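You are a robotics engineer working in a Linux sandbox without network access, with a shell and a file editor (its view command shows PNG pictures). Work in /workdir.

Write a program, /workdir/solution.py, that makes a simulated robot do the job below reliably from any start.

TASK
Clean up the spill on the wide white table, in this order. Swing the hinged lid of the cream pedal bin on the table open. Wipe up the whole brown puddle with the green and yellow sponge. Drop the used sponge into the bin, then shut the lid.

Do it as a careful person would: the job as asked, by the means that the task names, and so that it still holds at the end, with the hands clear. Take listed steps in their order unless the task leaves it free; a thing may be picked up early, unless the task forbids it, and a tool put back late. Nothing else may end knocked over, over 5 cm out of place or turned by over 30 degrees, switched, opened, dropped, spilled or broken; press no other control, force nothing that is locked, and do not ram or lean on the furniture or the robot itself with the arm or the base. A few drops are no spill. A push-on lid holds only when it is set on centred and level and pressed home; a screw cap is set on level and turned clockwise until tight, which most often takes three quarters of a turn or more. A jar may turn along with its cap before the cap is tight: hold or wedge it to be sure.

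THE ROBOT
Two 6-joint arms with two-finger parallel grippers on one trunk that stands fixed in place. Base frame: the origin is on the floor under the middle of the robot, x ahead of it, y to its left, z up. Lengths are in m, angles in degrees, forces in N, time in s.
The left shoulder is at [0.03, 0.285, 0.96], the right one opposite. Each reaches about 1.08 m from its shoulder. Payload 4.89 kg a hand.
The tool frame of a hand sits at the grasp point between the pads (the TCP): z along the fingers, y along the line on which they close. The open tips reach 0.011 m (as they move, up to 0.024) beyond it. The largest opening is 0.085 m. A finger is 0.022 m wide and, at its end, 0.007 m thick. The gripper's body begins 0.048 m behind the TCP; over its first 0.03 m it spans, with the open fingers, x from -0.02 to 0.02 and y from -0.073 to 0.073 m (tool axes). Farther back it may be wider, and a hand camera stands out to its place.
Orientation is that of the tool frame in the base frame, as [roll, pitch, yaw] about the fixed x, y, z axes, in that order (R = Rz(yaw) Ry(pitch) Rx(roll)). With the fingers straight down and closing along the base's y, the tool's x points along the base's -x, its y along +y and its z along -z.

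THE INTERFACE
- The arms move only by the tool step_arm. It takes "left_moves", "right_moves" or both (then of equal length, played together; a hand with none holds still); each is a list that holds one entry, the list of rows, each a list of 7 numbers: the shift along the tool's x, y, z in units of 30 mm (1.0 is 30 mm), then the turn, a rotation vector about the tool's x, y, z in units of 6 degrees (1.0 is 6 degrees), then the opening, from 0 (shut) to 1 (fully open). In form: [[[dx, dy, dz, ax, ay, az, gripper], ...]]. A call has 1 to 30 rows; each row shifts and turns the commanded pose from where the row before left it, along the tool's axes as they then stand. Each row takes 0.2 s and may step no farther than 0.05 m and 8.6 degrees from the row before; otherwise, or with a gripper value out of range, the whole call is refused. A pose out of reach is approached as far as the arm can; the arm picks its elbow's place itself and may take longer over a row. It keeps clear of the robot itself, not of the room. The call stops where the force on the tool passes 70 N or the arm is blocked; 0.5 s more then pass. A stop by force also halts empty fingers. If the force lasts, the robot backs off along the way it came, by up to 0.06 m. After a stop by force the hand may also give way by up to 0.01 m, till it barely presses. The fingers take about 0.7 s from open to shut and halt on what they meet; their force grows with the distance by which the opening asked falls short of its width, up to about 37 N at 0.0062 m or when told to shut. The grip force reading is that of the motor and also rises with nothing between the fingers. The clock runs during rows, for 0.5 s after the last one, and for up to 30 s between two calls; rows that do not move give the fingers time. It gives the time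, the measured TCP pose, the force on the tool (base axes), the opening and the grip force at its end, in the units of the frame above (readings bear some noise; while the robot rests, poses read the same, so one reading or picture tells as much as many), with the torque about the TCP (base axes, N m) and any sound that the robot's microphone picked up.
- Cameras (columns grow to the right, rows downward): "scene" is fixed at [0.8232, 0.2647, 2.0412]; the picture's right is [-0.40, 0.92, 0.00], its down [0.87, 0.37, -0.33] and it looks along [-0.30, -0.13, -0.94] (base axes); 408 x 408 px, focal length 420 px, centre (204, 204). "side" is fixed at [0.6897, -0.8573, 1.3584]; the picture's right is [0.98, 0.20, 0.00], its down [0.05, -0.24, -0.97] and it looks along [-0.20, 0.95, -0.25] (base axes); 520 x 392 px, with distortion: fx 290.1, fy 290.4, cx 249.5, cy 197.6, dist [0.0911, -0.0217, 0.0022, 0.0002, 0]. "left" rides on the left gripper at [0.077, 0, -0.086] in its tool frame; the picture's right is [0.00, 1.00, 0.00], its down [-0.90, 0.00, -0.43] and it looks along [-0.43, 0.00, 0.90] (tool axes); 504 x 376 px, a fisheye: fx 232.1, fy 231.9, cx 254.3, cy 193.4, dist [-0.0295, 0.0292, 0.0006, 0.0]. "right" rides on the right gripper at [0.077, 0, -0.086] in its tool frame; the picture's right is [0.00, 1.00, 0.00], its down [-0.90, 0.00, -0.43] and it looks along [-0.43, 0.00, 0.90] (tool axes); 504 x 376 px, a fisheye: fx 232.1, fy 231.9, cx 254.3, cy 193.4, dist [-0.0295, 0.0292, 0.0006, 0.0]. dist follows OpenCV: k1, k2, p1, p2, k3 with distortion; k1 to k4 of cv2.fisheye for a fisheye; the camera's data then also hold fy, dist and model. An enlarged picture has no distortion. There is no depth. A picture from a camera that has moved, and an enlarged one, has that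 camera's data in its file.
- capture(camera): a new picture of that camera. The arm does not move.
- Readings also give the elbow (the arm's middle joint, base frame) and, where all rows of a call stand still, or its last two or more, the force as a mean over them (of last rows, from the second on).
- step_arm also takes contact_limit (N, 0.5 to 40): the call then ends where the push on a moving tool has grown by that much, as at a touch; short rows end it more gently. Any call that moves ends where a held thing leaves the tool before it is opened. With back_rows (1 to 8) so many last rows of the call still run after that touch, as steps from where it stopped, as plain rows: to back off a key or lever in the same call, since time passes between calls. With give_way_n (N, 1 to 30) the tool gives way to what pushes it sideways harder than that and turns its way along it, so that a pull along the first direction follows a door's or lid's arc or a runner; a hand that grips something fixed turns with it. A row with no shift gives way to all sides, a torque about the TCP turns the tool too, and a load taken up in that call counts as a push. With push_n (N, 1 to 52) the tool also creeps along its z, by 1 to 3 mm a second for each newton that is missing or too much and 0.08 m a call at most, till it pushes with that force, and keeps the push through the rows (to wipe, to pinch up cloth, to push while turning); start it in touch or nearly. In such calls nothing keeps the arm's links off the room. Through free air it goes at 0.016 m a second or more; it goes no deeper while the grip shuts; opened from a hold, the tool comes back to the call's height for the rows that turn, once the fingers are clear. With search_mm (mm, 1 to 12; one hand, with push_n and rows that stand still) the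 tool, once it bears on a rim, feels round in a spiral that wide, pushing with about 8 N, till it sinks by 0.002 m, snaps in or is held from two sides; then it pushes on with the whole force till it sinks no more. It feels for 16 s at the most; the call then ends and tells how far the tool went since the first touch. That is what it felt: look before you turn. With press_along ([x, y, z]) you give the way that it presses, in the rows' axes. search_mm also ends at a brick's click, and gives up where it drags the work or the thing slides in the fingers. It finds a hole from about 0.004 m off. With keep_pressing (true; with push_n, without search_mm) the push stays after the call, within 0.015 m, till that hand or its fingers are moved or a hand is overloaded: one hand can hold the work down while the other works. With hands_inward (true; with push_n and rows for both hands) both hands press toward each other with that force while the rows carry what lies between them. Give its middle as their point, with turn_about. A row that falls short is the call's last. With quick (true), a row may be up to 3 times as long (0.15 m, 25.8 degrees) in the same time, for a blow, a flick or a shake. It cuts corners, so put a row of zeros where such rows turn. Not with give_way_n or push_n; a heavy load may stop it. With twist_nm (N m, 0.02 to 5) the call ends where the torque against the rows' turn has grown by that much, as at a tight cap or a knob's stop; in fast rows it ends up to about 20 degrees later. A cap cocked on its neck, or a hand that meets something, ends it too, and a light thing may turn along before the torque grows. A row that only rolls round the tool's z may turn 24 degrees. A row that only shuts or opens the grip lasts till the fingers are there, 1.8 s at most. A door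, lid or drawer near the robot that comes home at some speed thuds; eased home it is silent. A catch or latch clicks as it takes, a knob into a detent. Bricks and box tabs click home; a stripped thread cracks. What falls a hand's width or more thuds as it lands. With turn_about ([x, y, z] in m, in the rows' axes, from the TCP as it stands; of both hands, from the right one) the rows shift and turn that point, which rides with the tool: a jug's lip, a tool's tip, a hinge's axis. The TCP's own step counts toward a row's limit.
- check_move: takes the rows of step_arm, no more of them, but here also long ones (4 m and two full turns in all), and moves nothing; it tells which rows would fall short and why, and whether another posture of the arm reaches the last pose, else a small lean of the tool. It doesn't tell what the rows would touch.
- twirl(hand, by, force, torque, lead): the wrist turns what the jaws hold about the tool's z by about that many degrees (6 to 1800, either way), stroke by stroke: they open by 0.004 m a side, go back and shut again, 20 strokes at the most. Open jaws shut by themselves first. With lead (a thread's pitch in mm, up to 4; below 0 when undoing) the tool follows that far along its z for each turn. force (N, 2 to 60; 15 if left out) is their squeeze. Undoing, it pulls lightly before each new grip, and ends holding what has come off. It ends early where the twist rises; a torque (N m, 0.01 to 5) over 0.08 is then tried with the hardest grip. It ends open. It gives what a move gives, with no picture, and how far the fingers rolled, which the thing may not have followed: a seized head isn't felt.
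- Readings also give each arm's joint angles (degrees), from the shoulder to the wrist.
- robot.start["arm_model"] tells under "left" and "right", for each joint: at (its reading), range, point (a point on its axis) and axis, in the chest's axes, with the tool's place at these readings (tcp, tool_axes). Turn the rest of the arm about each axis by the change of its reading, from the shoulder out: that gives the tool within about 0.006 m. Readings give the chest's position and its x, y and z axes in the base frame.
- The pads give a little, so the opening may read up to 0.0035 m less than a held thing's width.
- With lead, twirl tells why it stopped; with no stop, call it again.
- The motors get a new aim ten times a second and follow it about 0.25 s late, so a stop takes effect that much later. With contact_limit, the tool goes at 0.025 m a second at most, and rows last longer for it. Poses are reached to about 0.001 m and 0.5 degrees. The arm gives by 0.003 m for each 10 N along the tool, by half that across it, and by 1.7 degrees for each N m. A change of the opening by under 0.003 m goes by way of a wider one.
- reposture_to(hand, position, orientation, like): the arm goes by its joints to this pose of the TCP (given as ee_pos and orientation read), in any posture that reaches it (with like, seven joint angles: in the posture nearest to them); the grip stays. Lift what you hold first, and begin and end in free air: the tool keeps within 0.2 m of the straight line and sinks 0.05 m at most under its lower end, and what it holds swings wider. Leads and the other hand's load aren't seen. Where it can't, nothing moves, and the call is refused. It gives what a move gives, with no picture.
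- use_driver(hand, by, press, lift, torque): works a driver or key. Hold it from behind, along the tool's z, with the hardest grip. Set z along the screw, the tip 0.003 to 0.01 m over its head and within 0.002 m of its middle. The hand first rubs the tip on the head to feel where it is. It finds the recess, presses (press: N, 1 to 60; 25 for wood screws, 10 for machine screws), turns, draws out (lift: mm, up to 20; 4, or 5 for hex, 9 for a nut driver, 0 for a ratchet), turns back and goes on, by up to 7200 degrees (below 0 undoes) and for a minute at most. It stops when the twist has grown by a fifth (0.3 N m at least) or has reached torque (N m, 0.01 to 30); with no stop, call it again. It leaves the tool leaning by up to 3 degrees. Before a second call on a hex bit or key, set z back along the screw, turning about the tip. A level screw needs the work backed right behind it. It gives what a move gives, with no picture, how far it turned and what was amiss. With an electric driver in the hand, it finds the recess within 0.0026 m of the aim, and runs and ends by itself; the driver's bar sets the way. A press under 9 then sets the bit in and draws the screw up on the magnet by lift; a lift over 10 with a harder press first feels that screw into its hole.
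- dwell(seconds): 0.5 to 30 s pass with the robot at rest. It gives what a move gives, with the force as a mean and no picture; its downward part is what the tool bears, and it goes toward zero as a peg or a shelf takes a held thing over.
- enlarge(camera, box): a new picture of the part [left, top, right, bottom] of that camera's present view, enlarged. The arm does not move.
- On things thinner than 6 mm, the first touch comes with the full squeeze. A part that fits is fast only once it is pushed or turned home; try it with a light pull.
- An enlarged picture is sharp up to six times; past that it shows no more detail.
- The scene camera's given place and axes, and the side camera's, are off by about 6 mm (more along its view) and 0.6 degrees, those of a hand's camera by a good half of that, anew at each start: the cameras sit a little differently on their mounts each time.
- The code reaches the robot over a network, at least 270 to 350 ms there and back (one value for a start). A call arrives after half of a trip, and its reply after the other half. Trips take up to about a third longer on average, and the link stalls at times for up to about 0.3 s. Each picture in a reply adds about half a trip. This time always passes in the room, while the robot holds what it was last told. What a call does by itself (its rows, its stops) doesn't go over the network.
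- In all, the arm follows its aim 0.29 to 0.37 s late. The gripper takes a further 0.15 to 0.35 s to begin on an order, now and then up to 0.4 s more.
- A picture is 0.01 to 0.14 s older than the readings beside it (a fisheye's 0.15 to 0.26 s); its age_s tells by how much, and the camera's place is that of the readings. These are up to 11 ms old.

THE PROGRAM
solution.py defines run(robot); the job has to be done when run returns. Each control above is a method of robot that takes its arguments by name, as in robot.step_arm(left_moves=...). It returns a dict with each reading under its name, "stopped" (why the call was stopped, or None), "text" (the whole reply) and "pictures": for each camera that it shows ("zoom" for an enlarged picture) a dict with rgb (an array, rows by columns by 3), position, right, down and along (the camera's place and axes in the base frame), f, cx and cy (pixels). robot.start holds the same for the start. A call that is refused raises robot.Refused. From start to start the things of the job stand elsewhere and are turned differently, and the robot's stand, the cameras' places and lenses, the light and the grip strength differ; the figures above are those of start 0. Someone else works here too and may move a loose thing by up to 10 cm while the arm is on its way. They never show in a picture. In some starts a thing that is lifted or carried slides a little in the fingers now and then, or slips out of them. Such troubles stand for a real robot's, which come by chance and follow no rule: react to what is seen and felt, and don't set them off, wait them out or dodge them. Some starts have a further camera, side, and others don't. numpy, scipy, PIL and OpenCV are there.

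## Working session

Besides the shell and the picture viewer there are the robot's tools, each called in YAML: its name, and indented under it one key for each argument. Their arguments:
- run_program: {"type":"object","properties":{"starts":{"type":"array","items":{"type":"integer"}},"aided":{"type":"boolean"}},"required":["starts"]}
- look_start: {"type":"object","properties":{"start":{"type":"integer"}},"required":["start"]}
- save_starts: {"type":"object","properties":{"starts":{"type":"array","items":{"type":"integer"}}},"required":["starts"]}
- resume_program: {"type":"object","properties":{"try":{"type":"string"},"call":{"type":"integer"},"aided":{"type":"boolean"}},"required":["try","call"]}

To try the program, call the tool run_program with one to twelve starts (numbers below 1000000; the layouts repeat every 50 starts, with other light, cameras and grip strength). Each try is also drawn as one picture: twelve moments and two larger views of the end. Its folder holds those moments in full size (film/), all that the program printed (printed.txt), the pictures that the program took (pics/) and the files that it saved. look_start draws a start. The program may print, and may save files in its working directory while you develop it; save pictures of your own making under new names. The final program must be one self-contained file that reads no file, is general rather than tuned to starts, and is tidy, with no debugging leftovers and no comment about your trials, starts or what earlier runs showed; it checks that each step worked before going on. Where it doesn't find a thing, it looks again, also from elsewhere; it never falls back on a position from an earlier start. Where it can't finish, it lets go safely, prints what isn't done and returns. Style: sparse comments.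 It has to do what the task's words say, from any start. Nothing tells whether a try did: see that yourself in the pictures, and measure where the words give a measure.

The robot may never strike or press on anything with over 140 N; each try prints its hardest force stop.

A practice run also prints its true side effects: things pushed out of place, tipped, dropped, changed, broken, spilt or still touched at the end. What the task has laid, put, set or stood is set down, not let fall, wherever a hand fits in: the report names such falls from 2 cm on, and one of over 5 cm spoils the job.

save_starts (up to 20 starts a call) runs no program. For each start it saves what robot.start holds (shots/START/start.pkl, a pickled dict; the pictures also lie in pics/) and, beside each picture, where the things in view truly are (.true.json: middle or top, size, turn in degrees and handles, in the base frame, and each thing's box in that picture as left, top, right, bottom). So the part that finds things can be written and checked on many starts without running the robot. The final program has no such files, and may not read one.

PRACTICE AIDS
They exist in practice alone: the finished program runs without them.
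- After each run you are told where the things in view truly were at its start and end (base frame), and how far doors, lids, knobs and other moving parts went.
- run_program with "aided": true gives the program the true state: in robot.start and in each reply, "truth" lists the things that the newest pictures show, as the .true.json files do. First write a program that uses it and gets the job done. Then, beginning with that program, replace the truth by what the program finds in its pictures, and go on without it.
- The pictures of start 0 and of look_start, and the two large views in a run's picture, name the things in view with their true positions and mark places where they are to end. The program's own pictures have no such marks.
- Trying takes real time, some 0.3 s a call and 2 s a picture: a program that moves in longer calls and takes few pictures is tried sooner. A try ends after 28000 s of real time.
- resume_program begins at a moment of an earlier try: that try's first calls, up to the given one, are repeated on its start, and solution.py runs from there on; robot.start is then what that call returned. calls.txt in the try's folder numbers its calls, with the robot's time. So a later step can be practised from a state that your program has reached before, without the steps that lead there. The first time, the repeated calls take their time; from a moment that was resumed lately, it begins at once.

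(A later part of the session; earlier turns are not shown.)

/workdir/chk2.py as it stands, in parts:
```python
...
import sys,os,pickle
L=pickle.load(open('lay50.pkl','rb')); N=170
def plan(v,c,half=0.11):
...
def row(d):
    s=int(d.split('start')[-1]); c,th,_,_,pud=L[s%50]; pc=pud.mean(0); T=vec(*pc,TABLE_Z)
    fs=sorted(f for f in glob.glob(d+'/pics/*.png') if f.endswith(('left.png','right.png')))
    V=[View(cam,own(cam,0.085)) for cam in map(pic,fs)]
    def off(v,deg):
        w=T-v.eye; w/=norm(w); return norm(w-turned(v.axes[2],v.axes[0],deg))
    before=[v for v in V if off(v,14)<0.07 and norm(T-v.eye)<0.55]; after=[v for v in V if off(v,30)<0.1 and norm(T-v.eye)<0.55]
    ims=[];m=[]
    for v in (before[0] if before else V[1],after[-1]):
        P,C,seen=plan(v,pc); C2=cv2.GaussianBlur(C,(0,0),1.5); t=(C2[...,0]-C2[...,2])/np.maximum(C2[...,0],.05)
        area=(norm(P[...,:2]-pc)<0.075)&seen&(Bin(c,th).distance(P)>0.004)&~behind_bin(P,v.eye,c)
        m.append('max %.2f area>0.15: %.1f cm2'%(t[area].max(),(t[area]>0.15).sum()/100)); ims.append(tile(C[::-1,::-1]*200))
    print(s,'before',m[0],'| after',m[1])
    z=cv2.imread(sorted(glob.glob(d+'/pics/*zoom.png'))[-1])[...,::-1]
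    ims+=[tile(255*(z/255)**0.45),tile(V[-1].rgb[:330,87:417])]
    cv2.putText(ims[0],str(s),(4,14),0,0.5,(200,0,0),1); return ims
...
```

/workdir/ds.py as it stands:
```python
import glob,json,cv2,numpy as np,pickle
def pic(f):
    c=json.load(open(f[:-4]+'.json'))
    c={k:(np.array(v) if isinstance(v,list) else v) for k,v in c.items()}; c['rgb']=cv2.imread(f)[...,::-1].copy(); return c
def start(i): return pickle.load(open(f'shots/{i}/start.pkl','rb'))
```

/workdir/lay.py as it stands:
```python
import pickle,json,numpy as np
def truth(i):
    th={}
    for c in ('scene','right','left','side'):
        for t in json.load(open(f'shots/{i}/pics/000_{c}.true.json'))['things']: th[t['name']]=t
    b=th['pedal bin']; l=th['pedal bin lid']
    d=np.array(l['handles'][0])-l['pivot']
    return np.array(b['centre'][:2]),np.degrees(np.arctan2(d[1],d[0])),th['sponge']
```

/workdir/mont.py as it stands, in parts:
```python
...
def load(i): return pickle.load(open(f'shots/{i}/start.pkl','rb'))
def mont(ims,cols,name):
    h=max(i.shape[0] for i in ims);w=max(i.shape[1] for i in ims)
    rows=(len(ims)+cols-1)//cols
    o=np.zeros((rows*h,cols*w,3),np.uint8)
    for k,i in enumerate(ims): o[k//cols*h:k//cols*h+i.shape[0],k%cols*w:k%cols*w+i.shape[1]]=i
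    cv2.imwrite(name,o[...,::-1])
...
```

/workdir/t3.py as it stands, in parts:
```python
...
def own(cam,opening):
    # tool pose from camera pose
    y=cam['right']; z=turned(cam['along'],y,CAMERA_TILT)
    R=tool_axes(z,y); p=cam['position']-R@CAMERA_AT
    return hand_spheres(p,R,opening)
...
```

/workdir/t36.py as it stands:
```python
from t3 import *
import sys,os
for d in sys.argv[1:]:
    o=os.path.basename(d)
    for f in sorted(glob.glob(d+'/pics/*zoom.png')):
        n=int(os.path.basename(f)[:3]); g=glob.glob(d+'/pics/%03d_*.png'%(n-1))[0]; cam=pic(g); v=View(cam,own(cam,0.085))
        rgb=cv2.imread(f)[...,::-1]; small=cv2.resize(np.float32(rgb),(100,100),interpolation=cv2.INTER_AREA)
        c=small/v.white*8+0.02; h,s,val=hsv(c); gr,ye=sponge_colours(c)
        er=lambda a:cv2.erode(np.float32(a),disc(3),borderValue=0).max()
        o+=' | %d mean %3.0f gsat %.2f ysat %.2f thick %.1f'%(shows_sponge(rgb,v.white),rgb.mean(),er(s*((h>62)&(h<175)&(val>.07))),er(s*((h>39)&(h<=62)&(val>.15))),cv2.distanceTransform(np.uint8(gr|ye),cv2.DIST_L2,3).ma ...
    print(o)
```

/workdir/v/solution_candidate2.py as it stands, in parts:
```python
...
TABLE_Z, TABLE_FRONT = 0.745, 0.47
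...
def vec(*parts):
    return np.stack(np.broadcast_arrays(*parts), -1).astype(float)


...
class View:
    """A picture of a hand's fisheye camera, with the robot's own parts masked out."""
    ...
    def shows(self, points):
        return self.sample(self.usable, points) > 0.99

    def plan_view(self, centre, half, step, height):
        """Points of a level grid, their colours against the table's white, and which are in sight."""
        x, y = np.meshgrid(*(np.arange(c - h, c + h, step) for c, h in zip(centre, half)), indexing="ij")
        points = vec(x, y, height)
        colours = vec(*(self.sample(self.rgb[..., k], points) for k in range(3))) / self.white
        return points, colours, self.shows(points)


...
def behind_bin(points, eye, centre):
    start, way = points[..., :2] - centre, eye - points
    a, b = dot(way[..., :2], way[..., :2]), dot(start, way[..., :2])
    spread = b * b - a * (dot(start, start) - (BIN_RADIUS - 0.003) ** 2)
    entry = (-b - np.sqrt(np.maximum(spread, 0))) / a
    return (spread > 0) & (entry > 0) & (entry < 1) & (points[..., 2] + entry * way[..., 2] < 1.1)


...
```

View /workdir/v/m.png

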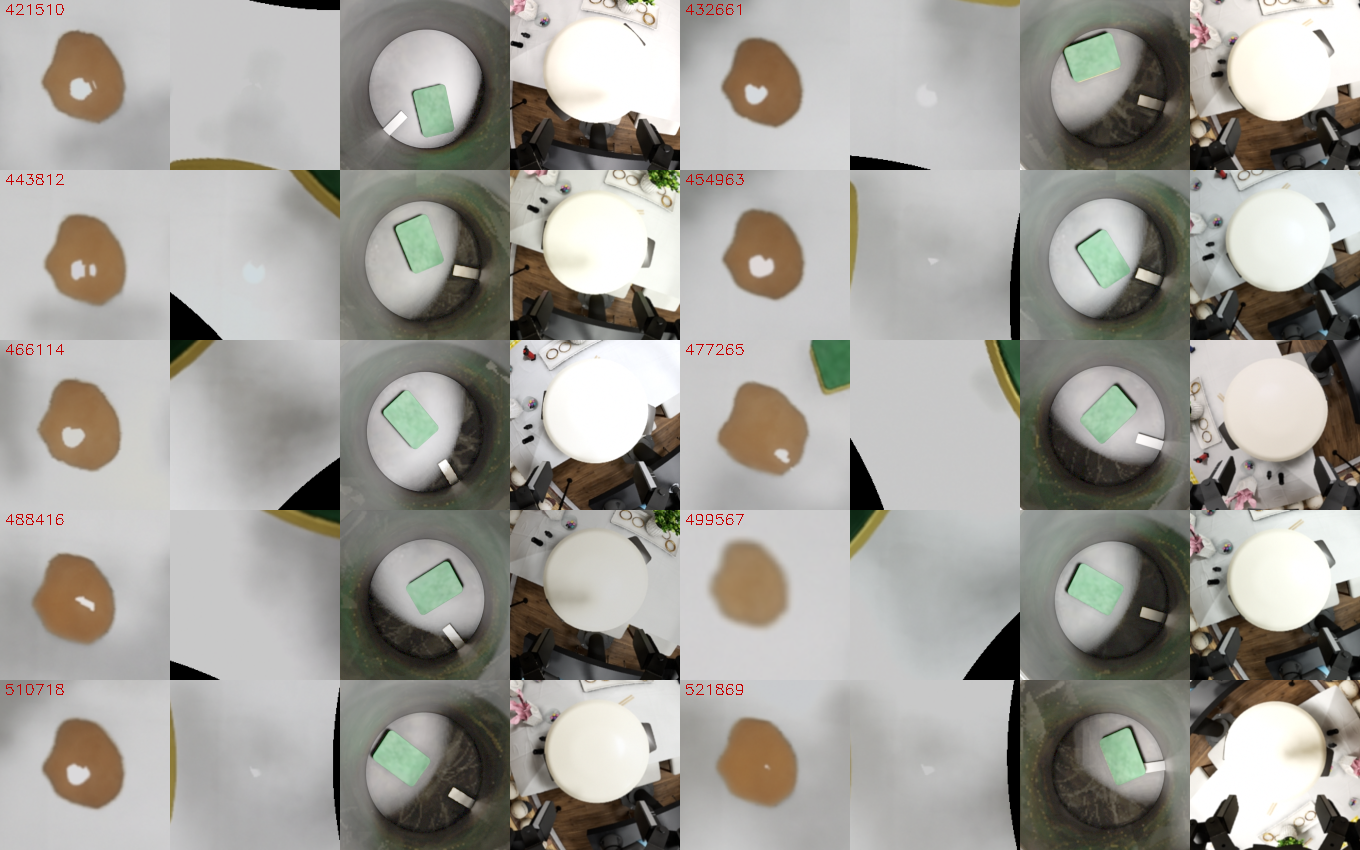

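run_program:
  starts: [533020,544171,555322,566473,577624,588775,599926,611077,622228,633379]

```text
start 533020: the program ran to its end; ended at 242 s after 69 calls; force stops 0; side effects: none; picture: runs/040_start533020/film.png
truly, at the start (base frame, m): pedal bin lid middle [0.652, 0.189, 1.108], turned to -0.0 degrees (shut 0.0, open 94.0); sponge middle [0.563, -0.185, 0.761]; pedal bin middle [0.652, 0.188, 0.917], turned -176.0 degrees
truly, at the end (base frame, m): pedal bin lid middle [0.652, 0.189, 1.108], turned to -0.0 degrees (shut 0.0, open 94.0); sponge middle [0.657, 0.196, 0.785]; pedal bin middle [0.652, 0.188, 0.917], turned -176.0 degrees
truly, parts that move: pedal bin lid turns from 0 (shut) to 94 (open) degrees: -0 at the start, -0 to 90.1 on the way, -0 at the end; pedal turns from 0 (shut) to 6 (open) degrees: -0 at the start, -0 to -0 on the way, -0 at the end; ultraviolet torch button slides from 0 (shut) to 2 (open) mm: -0 at the start, -0 to -0 on the way, -0 at the end; jet lighter trigger slides from 0 (shut) to 2 (open) mm: -0 at the start, -0 to -0 on the way, -0 at the end
Finished.

start 544171: the program ran to its end; ended at 245 s after 71 calls; force stops 0; side effects: none; picture: runs/040_start544171/film.png
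truly, at the start (base frame, m): pedal bin lid middle [0.706, 0.306, 1.108], turned to -0.0 degrees (shut 0.0, open 94.0); sponge middle [0.739, -0.398, 0.761]; pedal bin middle [0.706, 0.305, 0.917], turned -178.0 degrees
truly, at the end (base frame, m): pedal bin lid middle [0.706, 0.306, 1.108], turned to -0.0 degrees (shut 0.0, open 94.0); sponge middle [0.738, 0.381, 0.816]; pedal bin middle [0.706, 0.305, 0.917], turned -178.0 degrees
truly, parts that move: pedal bin lid turns from 0 (shut) to 94 (open) degrees: -0 at the start, -0 to 90.2 on the way, -0 at the end; ultraviolet torch button slides from 0 (shut) to 2 (open) mm: -0 at the start, -0 to -0 on the way, -0 at the end; pedal turns from 0 (shut) to 6 (open) degrees: -0 at the start, -0 to -0 on the way, -0 at the end; jet lighter trigger slides from 0 (shut) to 2 (open) mm: -0 at the start, -0 to -0 on the way, -0 at the end
Finished.

start 555322: the program ran to its end; ended at 274 s after 79 calls; force stops 0; side effects: none; picture: runs/040_start555322/film.png
truly, at the start (base frame, m): pedal bin lid middle [0.656, 0.373, 1.108], turned to -0.0 degrees (shut 0.0, open 94.0); sponge middle [0.865, -0.176, 0.761]; pedal bin middle [0.656, 0.374, 0.917], turned 12.0 degrees
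truly, at the end (base frame, m): pedal bin lid middle [0.656, 0.373, 1.108], turned to -0.0 degrees (shut 0.0, open 94.0); sponge middle [0.665, 0.416, 0.785]; pedal bin middle [0.656, 0.374, 0.917], turned 12.0 degrees
truly, parts that move: pedal bin lid turns from 0 (shut) to 94 (open) degrees: -0 at the start, -0 to 89.8 on the way, -0 at the end; ultraviolet torch button slides from 0 (shut) to 2 (open) mm: -0 at the start, -0 to -0 on the way, -0 at the end; pedal turns from 0 (shut) to 6 (open) degrees: -0 at the start, -0 to -0 on the way, -0 at the end; jet lighter trigger slides from 0 (shut) to 2 (open) mm: -0 at the start, -0 to -0 on the way, -0 at the end
Finished.

start 566473: the program ran to its end; ended at 254 s after 74 calls; force stops 0; side effects: none; picture: runs/040_start566473/film.png
truly, at the start (base frame, m): pedal bin lid middle [0.617, 0.4, 1.108], turned to -0.0 degrees (shut 0.0, open 94.0); sponge middle [0.547, -0.365, 0.761]; pedal bin middle [0.617, 0.401, 0.917], turned -15.0 degrees
truly, at the end (base frame, m): pedal bin lid middle [0.617, 0.4, 1.108], turned to -0.0 degrees (shut 0.0, open 94.0); sponge middle [0.625, 0.494, 0.816]; pedal bin middle [0.617, 0.401, 0.917], turned -15.0 degrees
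truly, parts that move: pedal bin lid turns from 0 (shut) to 94 (open) degrees: -0 at the start, -0 to 90.5 on the way, -0 at the end; pedal turns from 0 (shut) to 6 (open) degrees: -0 at the start, -0 to -0 on the way, -0 at the end; jet lighter trigger slides from 0 (shut) to 2 (open) mm: -0 at the start, -0 to -0 on the way, -0 at the end; ultraviolet torch button slides from 0 (shut) to 2 (open) mm: -0 at the start, -0 to -0 on the way, -0 at the end
Finished.

start 577624: the program ran to its end; ended at 229 s after 69 calls; force stops 0; side effects: none; picture: runs/040_start577624/film.png
truly, at the start (base frame, m): pedal bin lid middle [0.623, 0.158, 1.108], turned to -0.0 degrees (shut 0.0, open 94.0); sponge middle [0.5, -0.254, 0.761]; pedal bin middle [0.622, 0.159, 0.917], turned 41.0 degrees
truly, at the end (base frame, m): pedal bin lid middle [0.623, 0.158, 1.108], turned to -0.0 degrees (shut 0.0, open 94.0); sponge middle [0.614, 0.159, 0.785]; pedal bin middle [0.622, 0.159, 0.917], turned 41.0 degrees
truly, parts that move: pedal bin lid turns from 0 (shut) to 94 (open) degrees: -0 at the start, -0 to 89.9 on the way, -0 at the end; pedal turns from 0 (shut) to 6 (open) degrees: -0 at the start, -0 to -0 on the way, -0 at the end; jet lighter trigger slides from 0 (shut) to 2 (open) mm: -0 at the start, -0 to -0 on the way, -0 at the end
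Finished.

start 588775: the program ran to its end; ended at 235 s after 72 calls; force stops 0; side effects: none; picture: runs/040_start588775/film.png
truly, at the start (base frame, m): pedal bin lid middle [0.6, 0.242, 1.108], turned to -0.0 degrees (shut 0.0, open 94.0); sponge middle [0.847, -0.3, 0.761]; pedal bin middle [0.599, 0.242, 0.917], turned 106.0 degrees
truly, at the end (base frame, m): pedal bin lid middle [0.6, 0.242, 1.108], turned to -0.0 degrees (shut 0.0, open 94.0); sponge middle [0.58, 0.27, 0.785]; pedal bin middle [0.599, 0.242, 0.917], turned 106.0 degrees
truly, parts that move: pedal bin lid turns from 0 (shut) to 94 (open) degrees: -0 at the start, -0 to 89.7 on the way, -0 at the end; pedal turns from 0 (shut) to 6 (open) degrees: -0 at the start, -0 to -0 on the way, -0 at the end; jet lighter trigger slides from 0 (shut) to 2 (open) mm: -0 at the start, -0 to -0 on the way, -0 at the end; ultraviolet torch button slides from 0 (shut) to 2 (open) mm: -0 at the start, -0 to -0 on the way, -0 at the end
Finished.

start 599926: the program ran to its end; ended at 291 s after 91 calls; force stops 0; side effects: none; picture: runs/040_start599926/film.png
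truly, at the start (base frame, m): pedal bin lid middle [0.622, 0.237, 1.108], turned to -0.0 degrees (shut 0.0, open 94.0); sponge middle [0.752, -0.546, 0.761]; pedal bin middle [0.621, 0.236, 0.917], turned 130.0 degrees
truly, at the end (base frame, m): pedal bin lid middle [0.622, 0.237, 1.108], turned to -0.0 degrees (shut 0.0, open 94.0); sponge middle [0.584, 0.31, 0.816]; pedal bin middle [0.621, 0.236, 0.917], turned 130.0 degrees
truly, parts that move: pedal bin lid turns from 0 (shut) to 94 (open) degrees: -0 at the start, -0 to 90.3 on the way, -0 at the end; pedal turns from 0 (shut) to 6 (open) degrees: -0 at the start, -0 to -0 on the way, -0 at the end; ultraviolet torch button slides from 0 (shut) to 2 (open) mm: -0 at the start, -0 to -0 on the way, -0 at the end; jet lighter trigger slides from 0 (shut) to 2 (open) mm: -0 at the start, -0 to -0 on the way, -0 at the end
While dropping the sponge into the bin: the sponge is not seen in the bin.
The sponge was let go over the bin, but shows neither in it nor on the table.
Finished.

start 611077: the program ran to its end; ended at 249 s after 72 calls; force stops 0; side effects: none; picture: runs/040_start611077/film.png
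truly, at the start (base frame, m): pedal bin lid middle [0.63, 0.105, 1.108], turned to -0.0 degrees (shut 0.0, open 94.0); sponge middle [0.785, -0.297, 0.761]; pedal bin middle [0.63, 0.106, 0.917], turned 6.0 degrees
truly, at the end (base frame, m): pedal bin lid middle [0.63, 0.105, 1.108], turned to -0.0 degrees (shut 0.0, open 94.0); sponge middle [0.637, 0.114, 0.785]; pedal bin middle [0.63, 0.106, 0.917], turned 6.0 degrees
truly, parts that move: pedal bin lid turns from 0 (shut) to 94 (open) degrees: -0 at the start, -0 to 89.8 on the way, -0 at the end; pedal turns from 0 (shut) to 6 (open) degrees: -0 at the start, -0 to -0 on the way, -0 at the end; ultraviolet torch button slides from 0 (shut) to 2 (open) mm: -0 at the start, -0 to -0 on the way, -0 at the end; jet lighter trigger slides from 0 (shut) to 2 (open) mm: -0 at the start, -0 to -0 on the way, -0 at the end
Finished.

start 622228: the program ran to its end; ended at 258 s after 71 calls; force stops 0; side effects: none; picture: runs/040_start622228/film.png
truly, at the start (base frame, m): pedal bin lid middle [0.626, 0.367, 1.108], turned to -0.0 degrees (shut 0.0, open 94.0); sponge middle [0.796, -0.352, 0.761]; pedal bin middle [0.627, 0.368, 0.917], turned -33.0 degrees
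truly, at the end (base frame, m): pedal bin lid middle [0.626, 0.367, 1.108], turned to -0.0 degrees (shut 0.0, open 94.0); sponge middle [0.639, 0.456, 0.816]; pedal bin middle [0.627, 0.368, 0.917], turned -33.0 degrees
truly, parts that move: pedal bin lid turns from 0 (shut) to 94 (open) degrees: -0 at the start, -0 to 90.2 on the way, -0 at the end; pedal turns from 0 (shut) to 6 (open) degrees: -0 at the start, -0 to -0 on the way, -0 at the end; jet lighter trigger slides from 0 (shut) to 2 (open) mm: -0 at the start, -0 to -0 on the way, -0 at the end; ultraviolet torch button slides from 0 (shut) to 2 (open) mm: -0 at the start, -0 to -0 on the way, -0 at the end
Finished.

start 633379: the program ran to its end; ended at 264 s after 74 calls; force stops 0; side effects: none; picture: runs/040_start633379/film.png
truly, at the start (base frame, m): pedal bin lid middle [0.649, 0.188, 1.108], turned to -0.0 degrees (shut 0.0, open 94.0); sponge middle [0.853, -0.172, 0.761]; pedal bin middle [0.65, 0.188, 0.917], turned -106.0 degrees
truly, at the end (base frame, m): pedal bin lid middle [0.649, 0.188, 1.108], turned to -0.0 degrees (shut 0.0, open 94.0); sponge middle [0.692, 0.149, 0.801]; pedal bin middle [0.65, 0.188, 0.917], turned -106.0 degrees
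truly, parts that move: pedal bin lid turns from 0 (shut) to 94 (open) degrees: -0 at the start, -0 to 89.5 on the way, -0 at the end; pedal turns from 0 (shut) to 6 (open) degrees: -0 at the start, -0 to -0 on the way, -0 at the end; jet lighter trigger slides from 0 (shut) to 2 (open) mm: -0 at the start, -0 to -0 on the way, -0 at the end
Finished.
```

```bash
cd /workdir; python3 chk2.py runs/040_* | sed -E 's/area>0.15: //g'
```

```text
533020 before max 0.55 103.8 cm2 | after max 0.06 0.0 cm2
544171 before max 0.58 93.8 cm2 | after max 0.02 0.0 cm2
555322 before max 0.56 87.4 cm2 | after max 0.02 0.0 cm2
566473 before max 0.54 83.8 cm2 | after max 0.05 0.0 cm2
577624 before max 0.52 95.9 cm2 | after max 0.03 0.0 cm2
588775 before max 0.56 85.3 cm2 | after max 0.04 0.0 cm2
599926 before max 0.54 88.5 cm2 | after max 0.01 0.0 cm2
611077 before max 0.52 83.7 cm2 | after max 0.03 0.0 cm2
622228 before max 0.54 87.3 cm2 | after max 0.00 0.0 cm2
633379 before max 0.44 75.7 cm2 | after max 0.01 0.0 cm2
```

View /workdir/v/m.png

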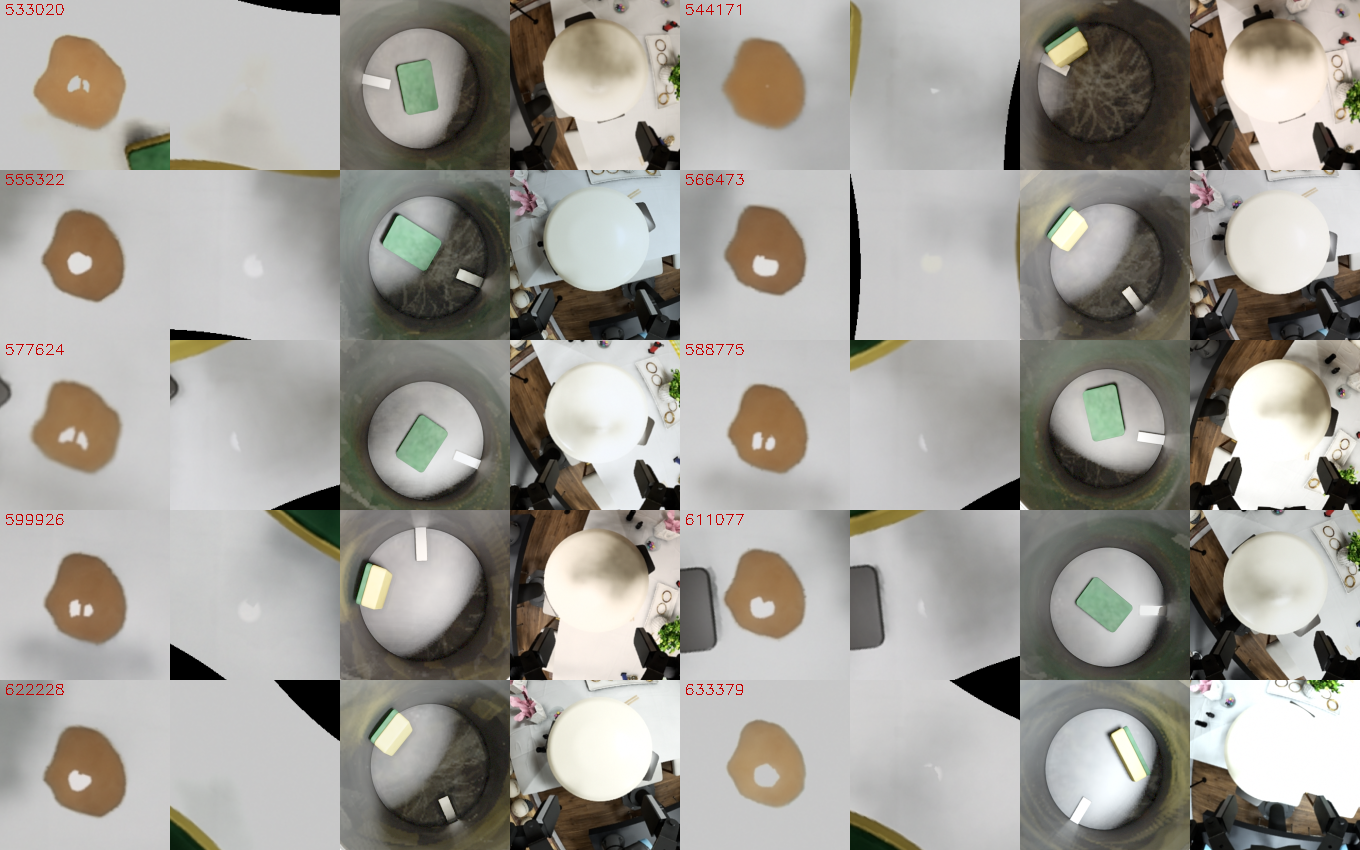

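```bash
cd /workdir; python3 t36.py runs/038_start{354604,410359} runs/040_start{544171,566473,599926,622228,633379}; python3 t36.py runs/037_* runs/039_* | awk '{print $7}' | sort -n | sed -n '1p;$p'; cat > t40.py <<'E'
from t3 import *
import pickle
L=pickle.load(open('lay50.pkl','rb')); pc=L[20][4].mean(0); T=vec(*pc,TABLE_Z); ims=[]
for f in sorted(glob.glob('runs/040_start533020/pics/*[lr][ei][fg]*t.png')):
    cam=pic(f); v=View(cam,own(cam,0.085))
    if v.shows(T[None])[0] and not behind_bin(T[None],v.eye,L[20][0])[0]:
        P,C,seen=v.plan_view(pc,(.11,.11),0.001,TABLE_Z); im=np.ascontiguousarray(np.clip(C[::-1,::-1]*v.white,0,255).astype(np.uint8)); cv2.putText(im,f[-13:-4],(4,14),0,.5,(200,0,0)); ims.append(im)
        print(f[-13:],v.white,(C[90:130,90:130]*v.white).mean((0,1)).round())
mont(ims[-6:],6,'v/m.png')
E
python3 t40.py | tail -6
```

```text
038_start354604 | 1 mean  50 gsat 0.08 ysat 0.41 thick 5.2
038_start410359 | 1 mean  11 gsat 0.00 ysat 0.84 thick 8.6
040_start544171 | 1 mean  20 gsat 0.28 ysat 0.57 thick 8.8
040_start566473 | 1 mean  61 gsat 0.06 ysat 0.50 thick 9.2
040_start599926 | 0 mean  74 gsat 0.25 ysat 0.32 thick 3.8 | 0 mean  69 gsat 0.14 ysat 0.33 thick 3.7
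040_start622228 | 1 mean  47 gsat 0.13 ysat 0.68 thick 12.9
040_start633379 | 1 mean  88 gsat 0.14 ysat 0.58 thick 14.3
0.40
0.70
038_right.png [255. 255. 255.] [231. 187. 138.]
039_right.png [255. 255. 255.] [219. 177. 130.]
043_right.png [255. 255. 255.] [211. 160. 102.]
046_right.png [255. 255. 255.] [215. 163. 104.]
065_right.png [255. 255. 255.] [254. 253. 246.]
080_right.png [255. 255. 254.] [255. 255. 255.]
```

View /workdir/v/m.png

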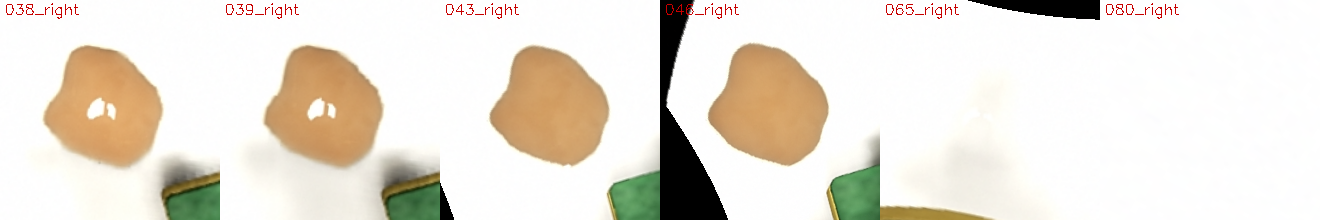

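run_program:
  starts: [644530,655681,666832,677983,689134,700285,711436,722587,733738,744889]

```text
start 644530: the program ran to its end; ended at 241 s after 71 calls; force stops 0; side effects: none; picture: runs/041_start644530/film.png
truly, at the start (base frame, m): pedal bin lid middle [0.691, 0.351, 1.108], turned to -0.0 degrees (shut 0.0, open 94.0); sponge middle [0.831, -0.128, 0.761]; pedal bin middle [0.692, 0.351, 0.917], turned -93.0 degrees
truly, at the end (base frame, m): pedal bin lid middle [0.691, 0.351, 1.108], turned to -0.0 degrees (shut 0.0, open 94.0); sponge middle [0.696, 0.414, 0.785]; pedal bin middle [0.692, 0.351, 0.917], turned -93.0 degrees
truly, parts that move: pedal bin lid turns from 0 (shut) to 94 (open) degrees: -0 at the start, -0 to 89.9 on the way, -0 at the end; pedal turns from 0 (shut) to 6 (open) degrees: -0 at the start, -0 to -0 on the way, -0 at the end; jet lighter trigger slides from 0 (shut) to 2 (open) mm: -0 at the start, -0 to -0 on the way, -0 at the end
Finished.

start 655681: the program ran to its end; ended at 244 s after 69 calls; force stops 0; side effects: none; picture: runs/041_start655681/film.png
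truly, at the start (base frame, m): pedal bin lid middle [0.69, 0.304, 1.108], turned to -0.0 degrees (shut 0.0, open 94.0); sponge middle [0.605, -0.295, 0.761]; pedal bin middle [0.69, 0.305, 0.917], turned -5.0 degrees
truly, at the end (base frame, m): pedal bin lid middle [0.69, 0.304, 1.108], turned to -0.0 degrees (shut 0.0, open 94.0); sponge middle [0.705, 0.353, 0.785]; pedal bin middle [0.69, 0.305, 0.917], turned -5.0 degrees
truly, parts that move: pedal bin lid turns from 0 (shut) to 94 (open) degrees: -0 at the start, -0 to 89.9 on the way, -0 at the end; pedal turns from 0 (shut) to 6 (open) degrees: -0 at the start, -0 to -0 on the way, -0 at the end; ultraviolet torch button slides from 0 (shut) to 2 (open) mm: -0 at the start, -0 to -0 on the way, -0 at the end
Finished.

start 666832: the program ran to its end; ended at 249 s after 71 calls; force stops 0; side effects: none; picture: runs/041_start666832/film.png
truly, at the start (base frame, m): pedal bin lid middle [0.779, 0.374, 1.108], turned to -0.0 degrees (shut 0.0, open 94.0); sponge middle [0.591, -0.494, 0.761]; pedal bin middle [0.779, 0.375, 0.917], turned 1.0 degrees
truly, at the end (base frame, m): pedal bin lid middle [0.779, 0.374, 1.108], turned to -0.0 degrees (shut 0.0, open 94.0); sponge middle [0.791, 0.409, 0.785]; pedal bin middle [0.779, 0.375, 0.917], turned 1.0 degrees
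truly, parts that move: pedal bin lid turns from 0 (shut) to 94 (open) degrees: -0 at the start, -0 to 90 on the way, -0 at the end; pedal turns from 0 (shut) to 6 (open) degrees: -0 at the start, -0 to -0 on the way, -0 at the end; ultraviolet torch button slides from 0 (shut) to 2 (open) mm: -0 at the start, -0 to -0 on the way, -0 at the end; jet lighter trigger slides from 0 (shut) to 2 (open) mm: -0 at the start, -0 to -0 on the way, -0 at the end
Finished.

start 677983: the program ran to its end; ended at 260 s after 83 calls; force stops 0; side effects: none; picture: runs/041_start677983/film.png
truly, at the start (base frame, m): pedal bin lid middle [0.608, 0.25, 1.108], turned to -0.0 degrees (shut 0.0, open 94.0); sponge middle [0.633, -0.358, 0.761]; pedal bin middle [0.607, 0.249, 0.917], turned 149.0 degrees
truly, at the end (base frame, m): pedal bin lid middle [0.608, 0.25, 1.108], turned to -0.0 degrees (shut 0.0, open 94.0); sponge middle [0.591, 0.271, 0.785]; pedal bin middle [0.607, 0.249, 0.917], turned 149.0 degrees
truly, parts that move: pedal bin lid turns from 0 (shut) to 94 (open) degrees: -0 at the start, -0 to 89.9 on the way, -0 at the end; pedal turns from 0 (shut) to 6 (open) degrees: -0 at the start, -0 to -0 on the way, -0 at the end; ultraviolet torch button slides from 0 (shut) to 2 (open) mm: -0 at the start, -0 to -0 on the way, -0 at the end; jet lighter trigger slides from 0 (shut) to 2 (open) mm: -0 at the start, -0 to -0 on the way, -0 at the end
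Finished.

start 689134: the program ran to its end; ended at 272 s after 85 calls; force stops 0; side effects: none; picture: runs/041_start689134/film.png
truly, at the start (base frame, m): pedal bin lid middle [0.609, 0.485, 1.108], turned to -0.0 degrees (shut 0.0, open 94.0); sponge middle [0.657, -0.308, 0.761]; pedal bin middle [0.609, 0.484, 0.917], turned 177.0 degrees
truly, at the end (base frame, m): pedal bin lid middle [0.609, 0.485, 1.108], turned to -0.0 degrees (shut 0.0, open 94.0); sponge middle [0.599, 0.512, 0.785]; pedal bin middle [0.609, 0.484, 0.917], turned 177.0 degrees
truly, parts that move: pedal bin lid turns from 0 (shut) to 94 (open) degrees: -0 at the start, -0 to 91 on the way, -0 at the end; pedal turns from 0 (shut) to 6 (open) degrees: -0 at the start, -0 to -0 on the way, -0 at the end; ultraviolet torch button slides from 0 (shut) to 2 (open) mm: -0 at the start, -0 to -0 on the way, -0 at the end; jet lighter trigger slides from 0 (shut) to 2 (open) mm: -0 at the start, -0 to -0 on the way, -0 at the end
Finished.

start 700285: the program ran to its end; ended at 246 s after 71 calls; force stops 0; side effects: none; picture: runs/041_start700285/film.png
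truly, at the start (base frame, m): pedal bin lid middle [0.597, 0.229, 1.108], turned to -0.0 degrees (shut 0.0, open 94.0); sponge middle [0.513, -0.465, 0.761]; pedal bin middle [0.597, 0.23, 0.917], turned -17.0 degrees
truly, at the end (base frame, m): pedal bin lid middle [0.597, 0.229, 1.108], turned to -0.0 degrees (shut 0.0, open 94.0); sponge middle [0.611, 0.26, 0.785]; pedal bin middle [0.597, 0.23, 0.917], turned -17.0 degrees
truly, parts that move: pedal bin lid turns from 0 (shut) to 94 (open) degrees: -0 at the start, -0 to 90.3 on the way, -0 at the end; pedal turns from 0 (shut) to 6 (open) degrees: -0 at the start, -0 to -0 on the way, -0 at the end; ultraviolet torch button slides from 0 (shut) to 2 (open) mm: -0 at the start, -0 to -0 on the way, -0 at the end; jet lighter trigger slides from 0 (shut) to 2 (open) mm: -0 at the start, -0 to -0 on the way, -0 at the end
Finished.

start 711436: the program ran to its end; ended at 242 s after 70 calls; force stops 0; side effects: none; picture: runs/041_start711436/film.png
truly, at the start (base frame, m): pedal bin lid middle [0.606, 0.166, 1.108], turned to -0.0 degrees (shut 0.0, open 94.0); sponge middle [0.733, -0.409, 0.761]; pedal bin middle [0.606, 0.167, 0.917], turned -14.0 degrees
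truly, at the end (base frame, m): pedal bin lid middle [0.606, 0.166, 1.108], turned to -0.0 degrees (shut 0.0, open 94.0); sponge middle [0.628, 0.193, 0.785]; pedal bin middle [0.606, 0.167, 0.917], turned -14.0 degrees
truly, parts that move: pedal bin lid turns from 0 (shut) to 94 (open) degrees: -0 at the start, -0 to 90.3 on the way, -0 at the end; pedal turns from 0 (shut) to 6 (open) degrees: -0 at the start, -0 to -0 on the way, -0 at the end; jet lighter trigger slides from 0 (shut) to 2 (open) mm: -0 at the start, -0 to -0 on the way, -0 at the end; ultraviolet torch button slides from 0 (shut) to 2 (open) mm: -0 at the start, -0 to -0 on the way, -0 at the end
Finished.

start 722587: the program ran to its end; ended at 241 s after 71 calls; force stops 0; side effects: none; picture: runs/041_start722587/film.png
truly, at the start (base frame, m): pedal bin lid middle [0.654, 0.374, 1.108], turned to -0.0 degrees (shut 0.0, open 94.0); sponge middle [0.902, -0.25, 0.761]; pedal bin middle [0.655, 0.374, 0.917], turned -81.0 degrees
truly, at the end (base frame, m): pedal bin lid middle [0.654, 0.374, 1.108], turned to -0.0 degrees (shut 0.0, open 94.0); sponge middle [0.666, 0.464, 0.816]; pedal bin middle [0.655, 0.374, 0.917], turned -81.0 degrees
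truly, parts that move: pedal bin lid turns from 0 (shut) to 94 (open) degrees: -0 at the start, -0 to 89.8 on the way, -0 at the end; pedal turns from 0 (shut) to 6 (open) degrees: -0 at the start, -0 to -0 on the way, -0 at the end; jet lighter trigger slides from 0 (shut) to 2 (open) mm: -0 at the start, -0 to -0 on the way, -0 at the end; ultraviolet torch button slides from 0 (shut) to 2 (open) mm: -0 at the start, -0 to -0 on the way, -0 at the end
Finished.

start 733738: the program ran to its end; ended at 239 s after 68 calls; force stops 0; side effects: none; picture: runs/041_start733738/film.png
truly, at the start (base frame, m): pedal bin lid middle [0.623, 0.169, 1.108], turned to -0.0 degrees (shut 0.0, open 94.0); sponge middle [0.666, -0.446, 0.761]; pedal bin middle [0.623, 0.168, 0.917], turned 152.0 degrees
truly, at the end (base frame, m): pedal bin lid middle [0.623, 0.169, 1.108], turned to -0.0 degrees (shut 0.0, open 94.0); sponge middle [0.638, 0.179, 0.785]; pedal bin middle [0.623, 0.168, 0.917], turned 152.0 degrees
truly, parts that move: pedal bin lid turns from 0 (shut) to 94 (open) degrees: -0 at the start, -0 to 89.9 on the way, -0 at the end; pedal turns from 0 (shut) to 6 (open) degrees: -0 at the start, -0 to -0 on the way, -0 at the end; jet lighter trigger slides from 0 (shut) to 2 (open) mm: -0 at the start, -0 to -0 on the way, -0 at the end; ultraviolet torch button slides from 0 (shut) to 2 (open) mm: -0 at the start, -0 to -0 on the way, -0 at the end
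Finished.

start 744889: the program ran to its end; ended at 232 s after 67 calls; force stops 0; side effects: none; picture: runs/041_start744889/film.png
truly, at the start (base frame, m): pedal bin lid middle [0.62, 0.21, 1.108], turned to -0.0 degrees (shut 0.0, open 94.0); sponge middle [0.824, -0.382, 0.761]; pedal bin middle [0.619, 0.209, 0.917], turned 124.0 degrees
truly, at the end (base frame, m): pedal bin lid middle [0.62, 0.21, 1.108], turned to -0.0 degrees (shut 0.0, open 94.0); sponge middle [0.582, 0.234, 0.785]; pedal bin middle [0.619, 0.209, 0.917], turned 124.0 degrees
truly, parts that move: pedal bin lid turns from 0 (shut) to 94 (open) degrees: -0 at the start, -0 to 90.2 on the way, -0 at the end; pedal turns from 0 (shut) to 6 (open) degrees: -0 at the start, -0 to -0 on the way, -0 at the end; ultraviolet torch button slides from 0 (shut) to 2 (open) mm: -0 at the start, -0 to -0 on the way, -0 at the end; jet lighter trigger slides from 0 (shut) to 2 (open) mm: -0 at the start, -0 to -0 on the way, -0 at the end
Finished.
```

```bash
cd /workdir; python3 chk2.py runs/041_* | sed -E 's/area>0.15: //g'; cmp solution.py v/solution_candidate2.py && cmp solution.py runs/037_start20040/solution.py && echo same; grep -nE "open\(|truth|pickle|dbg|import " solution.py; grep -n "#" solution.py | grep -v -- "-----" | sed -E 's/^([0-9]+):.*#/\1 #/' | cut -c1-110
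```

```text
644530 before max 0.56 83.8 cm2 | after max 0.02 0.0 cm2
655681 before max 0.54 85.2 cm2 | after max 0.01 0.0 cm2
666832 before max 0.51 82.5 cm2 | after max 0.01 0.0 cm2
677983 before max 0.54 82.4 cm2 | after max 0.02 0.0 cm2
689134 before max 0.54 81.4 cm2 | after max 0.02 0.0 cm2
700285 before max 0.54 83.6 cm2 | after max 0.03 0.0 cm2
711436 before max 0.52 82.5 cm2 | after max 0.01 0.0 cm2
722587 before max 0.56 85.7 cm2 | after max 0.04 0.0 cm2
733738 before max 0.51 86.4 cm2 | after max 0.02 0.0 cm2
744889 before max 0.55 88.0 cm2 | after max -0.00 0.0 cm2
same
5:from contextlib import suppress
6:from dataclasses import dataclass, replace
7:from itertools import product
9:import cv2
10:import numpy as np
11:from scipy.ndimage import binary_fill_holes, map_coordinates
12:from scipy.optimize import minimize
13:from scipy.spatial.transform import Rotation
17 # Sizes of the things of the job.
22 # near and far edge, half width, height
25 # Sizes and joint ranges of the arms.
34 # How the work is done.
37 # share of the sponge's width that is left between the fingers
39 # lean of the hand that keeps the wrist off the bin when wiping along its wall
40 # within this of its middle, the bin may hinder a grasp
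212 # from the hinge to the tab
214 # further margin while its pose is not measured
245 # of the hand when the sponge lies flat
247 # where the hand may come down
266 # keep it over the table in case it slips
432 # a tilted hand lets the sponge lie on its lower finger
795 # a wrong guess would lead the arm into an open lid
857 # of its long side
944 # glare leaves holes
987 # the hand that holds the sponge
989 # points of the whole puddle, and of what is left of it
994 # of the bin, once it has been measured
997 # Getting about.
1056 # Looking.
1084 # The bin.
1171 # The sponge.
1253 # The puddle.
1276 # to take it anew at a better pitch
1295 # The steps. Each can be called again after it has failed.
```

View /workdir/v/m.png

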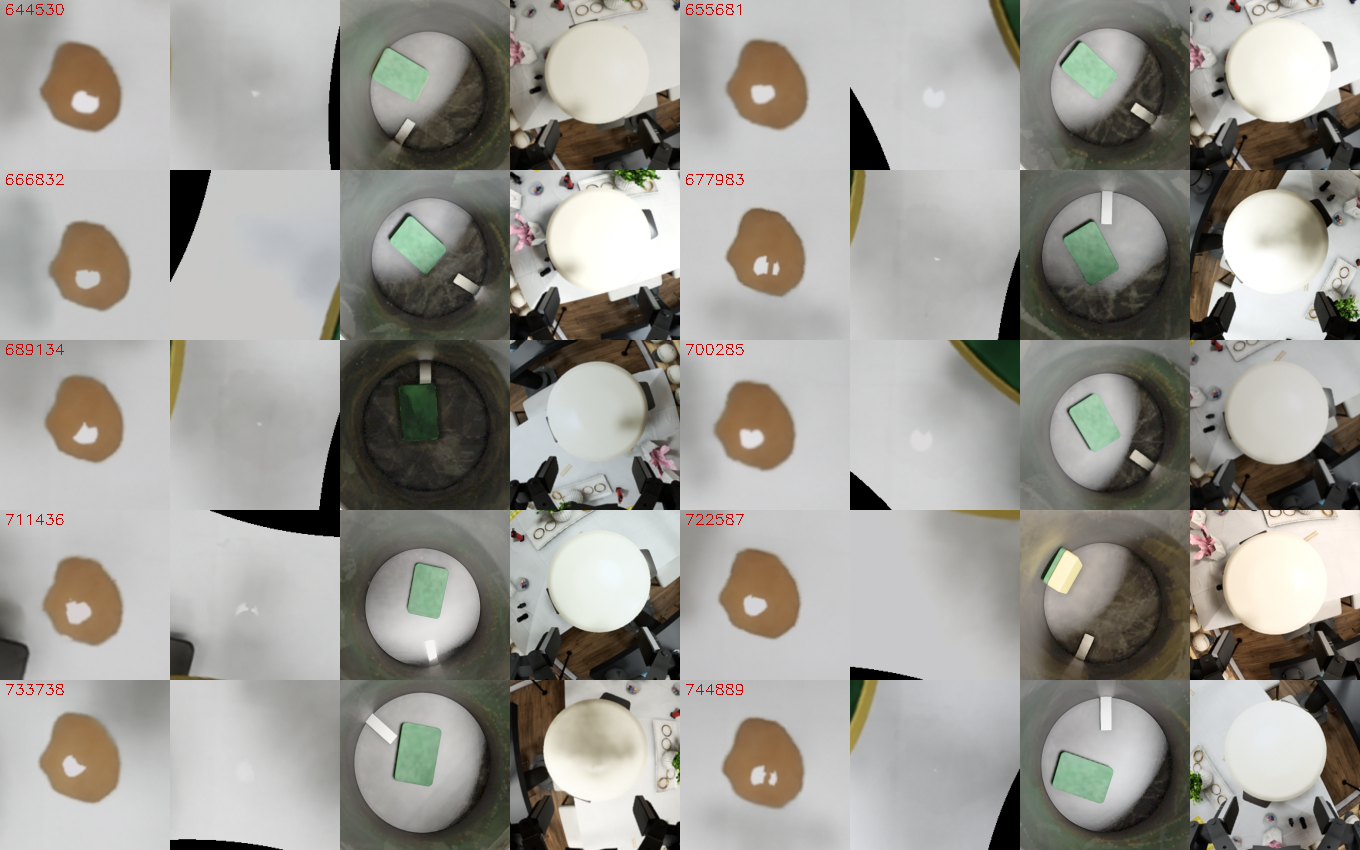

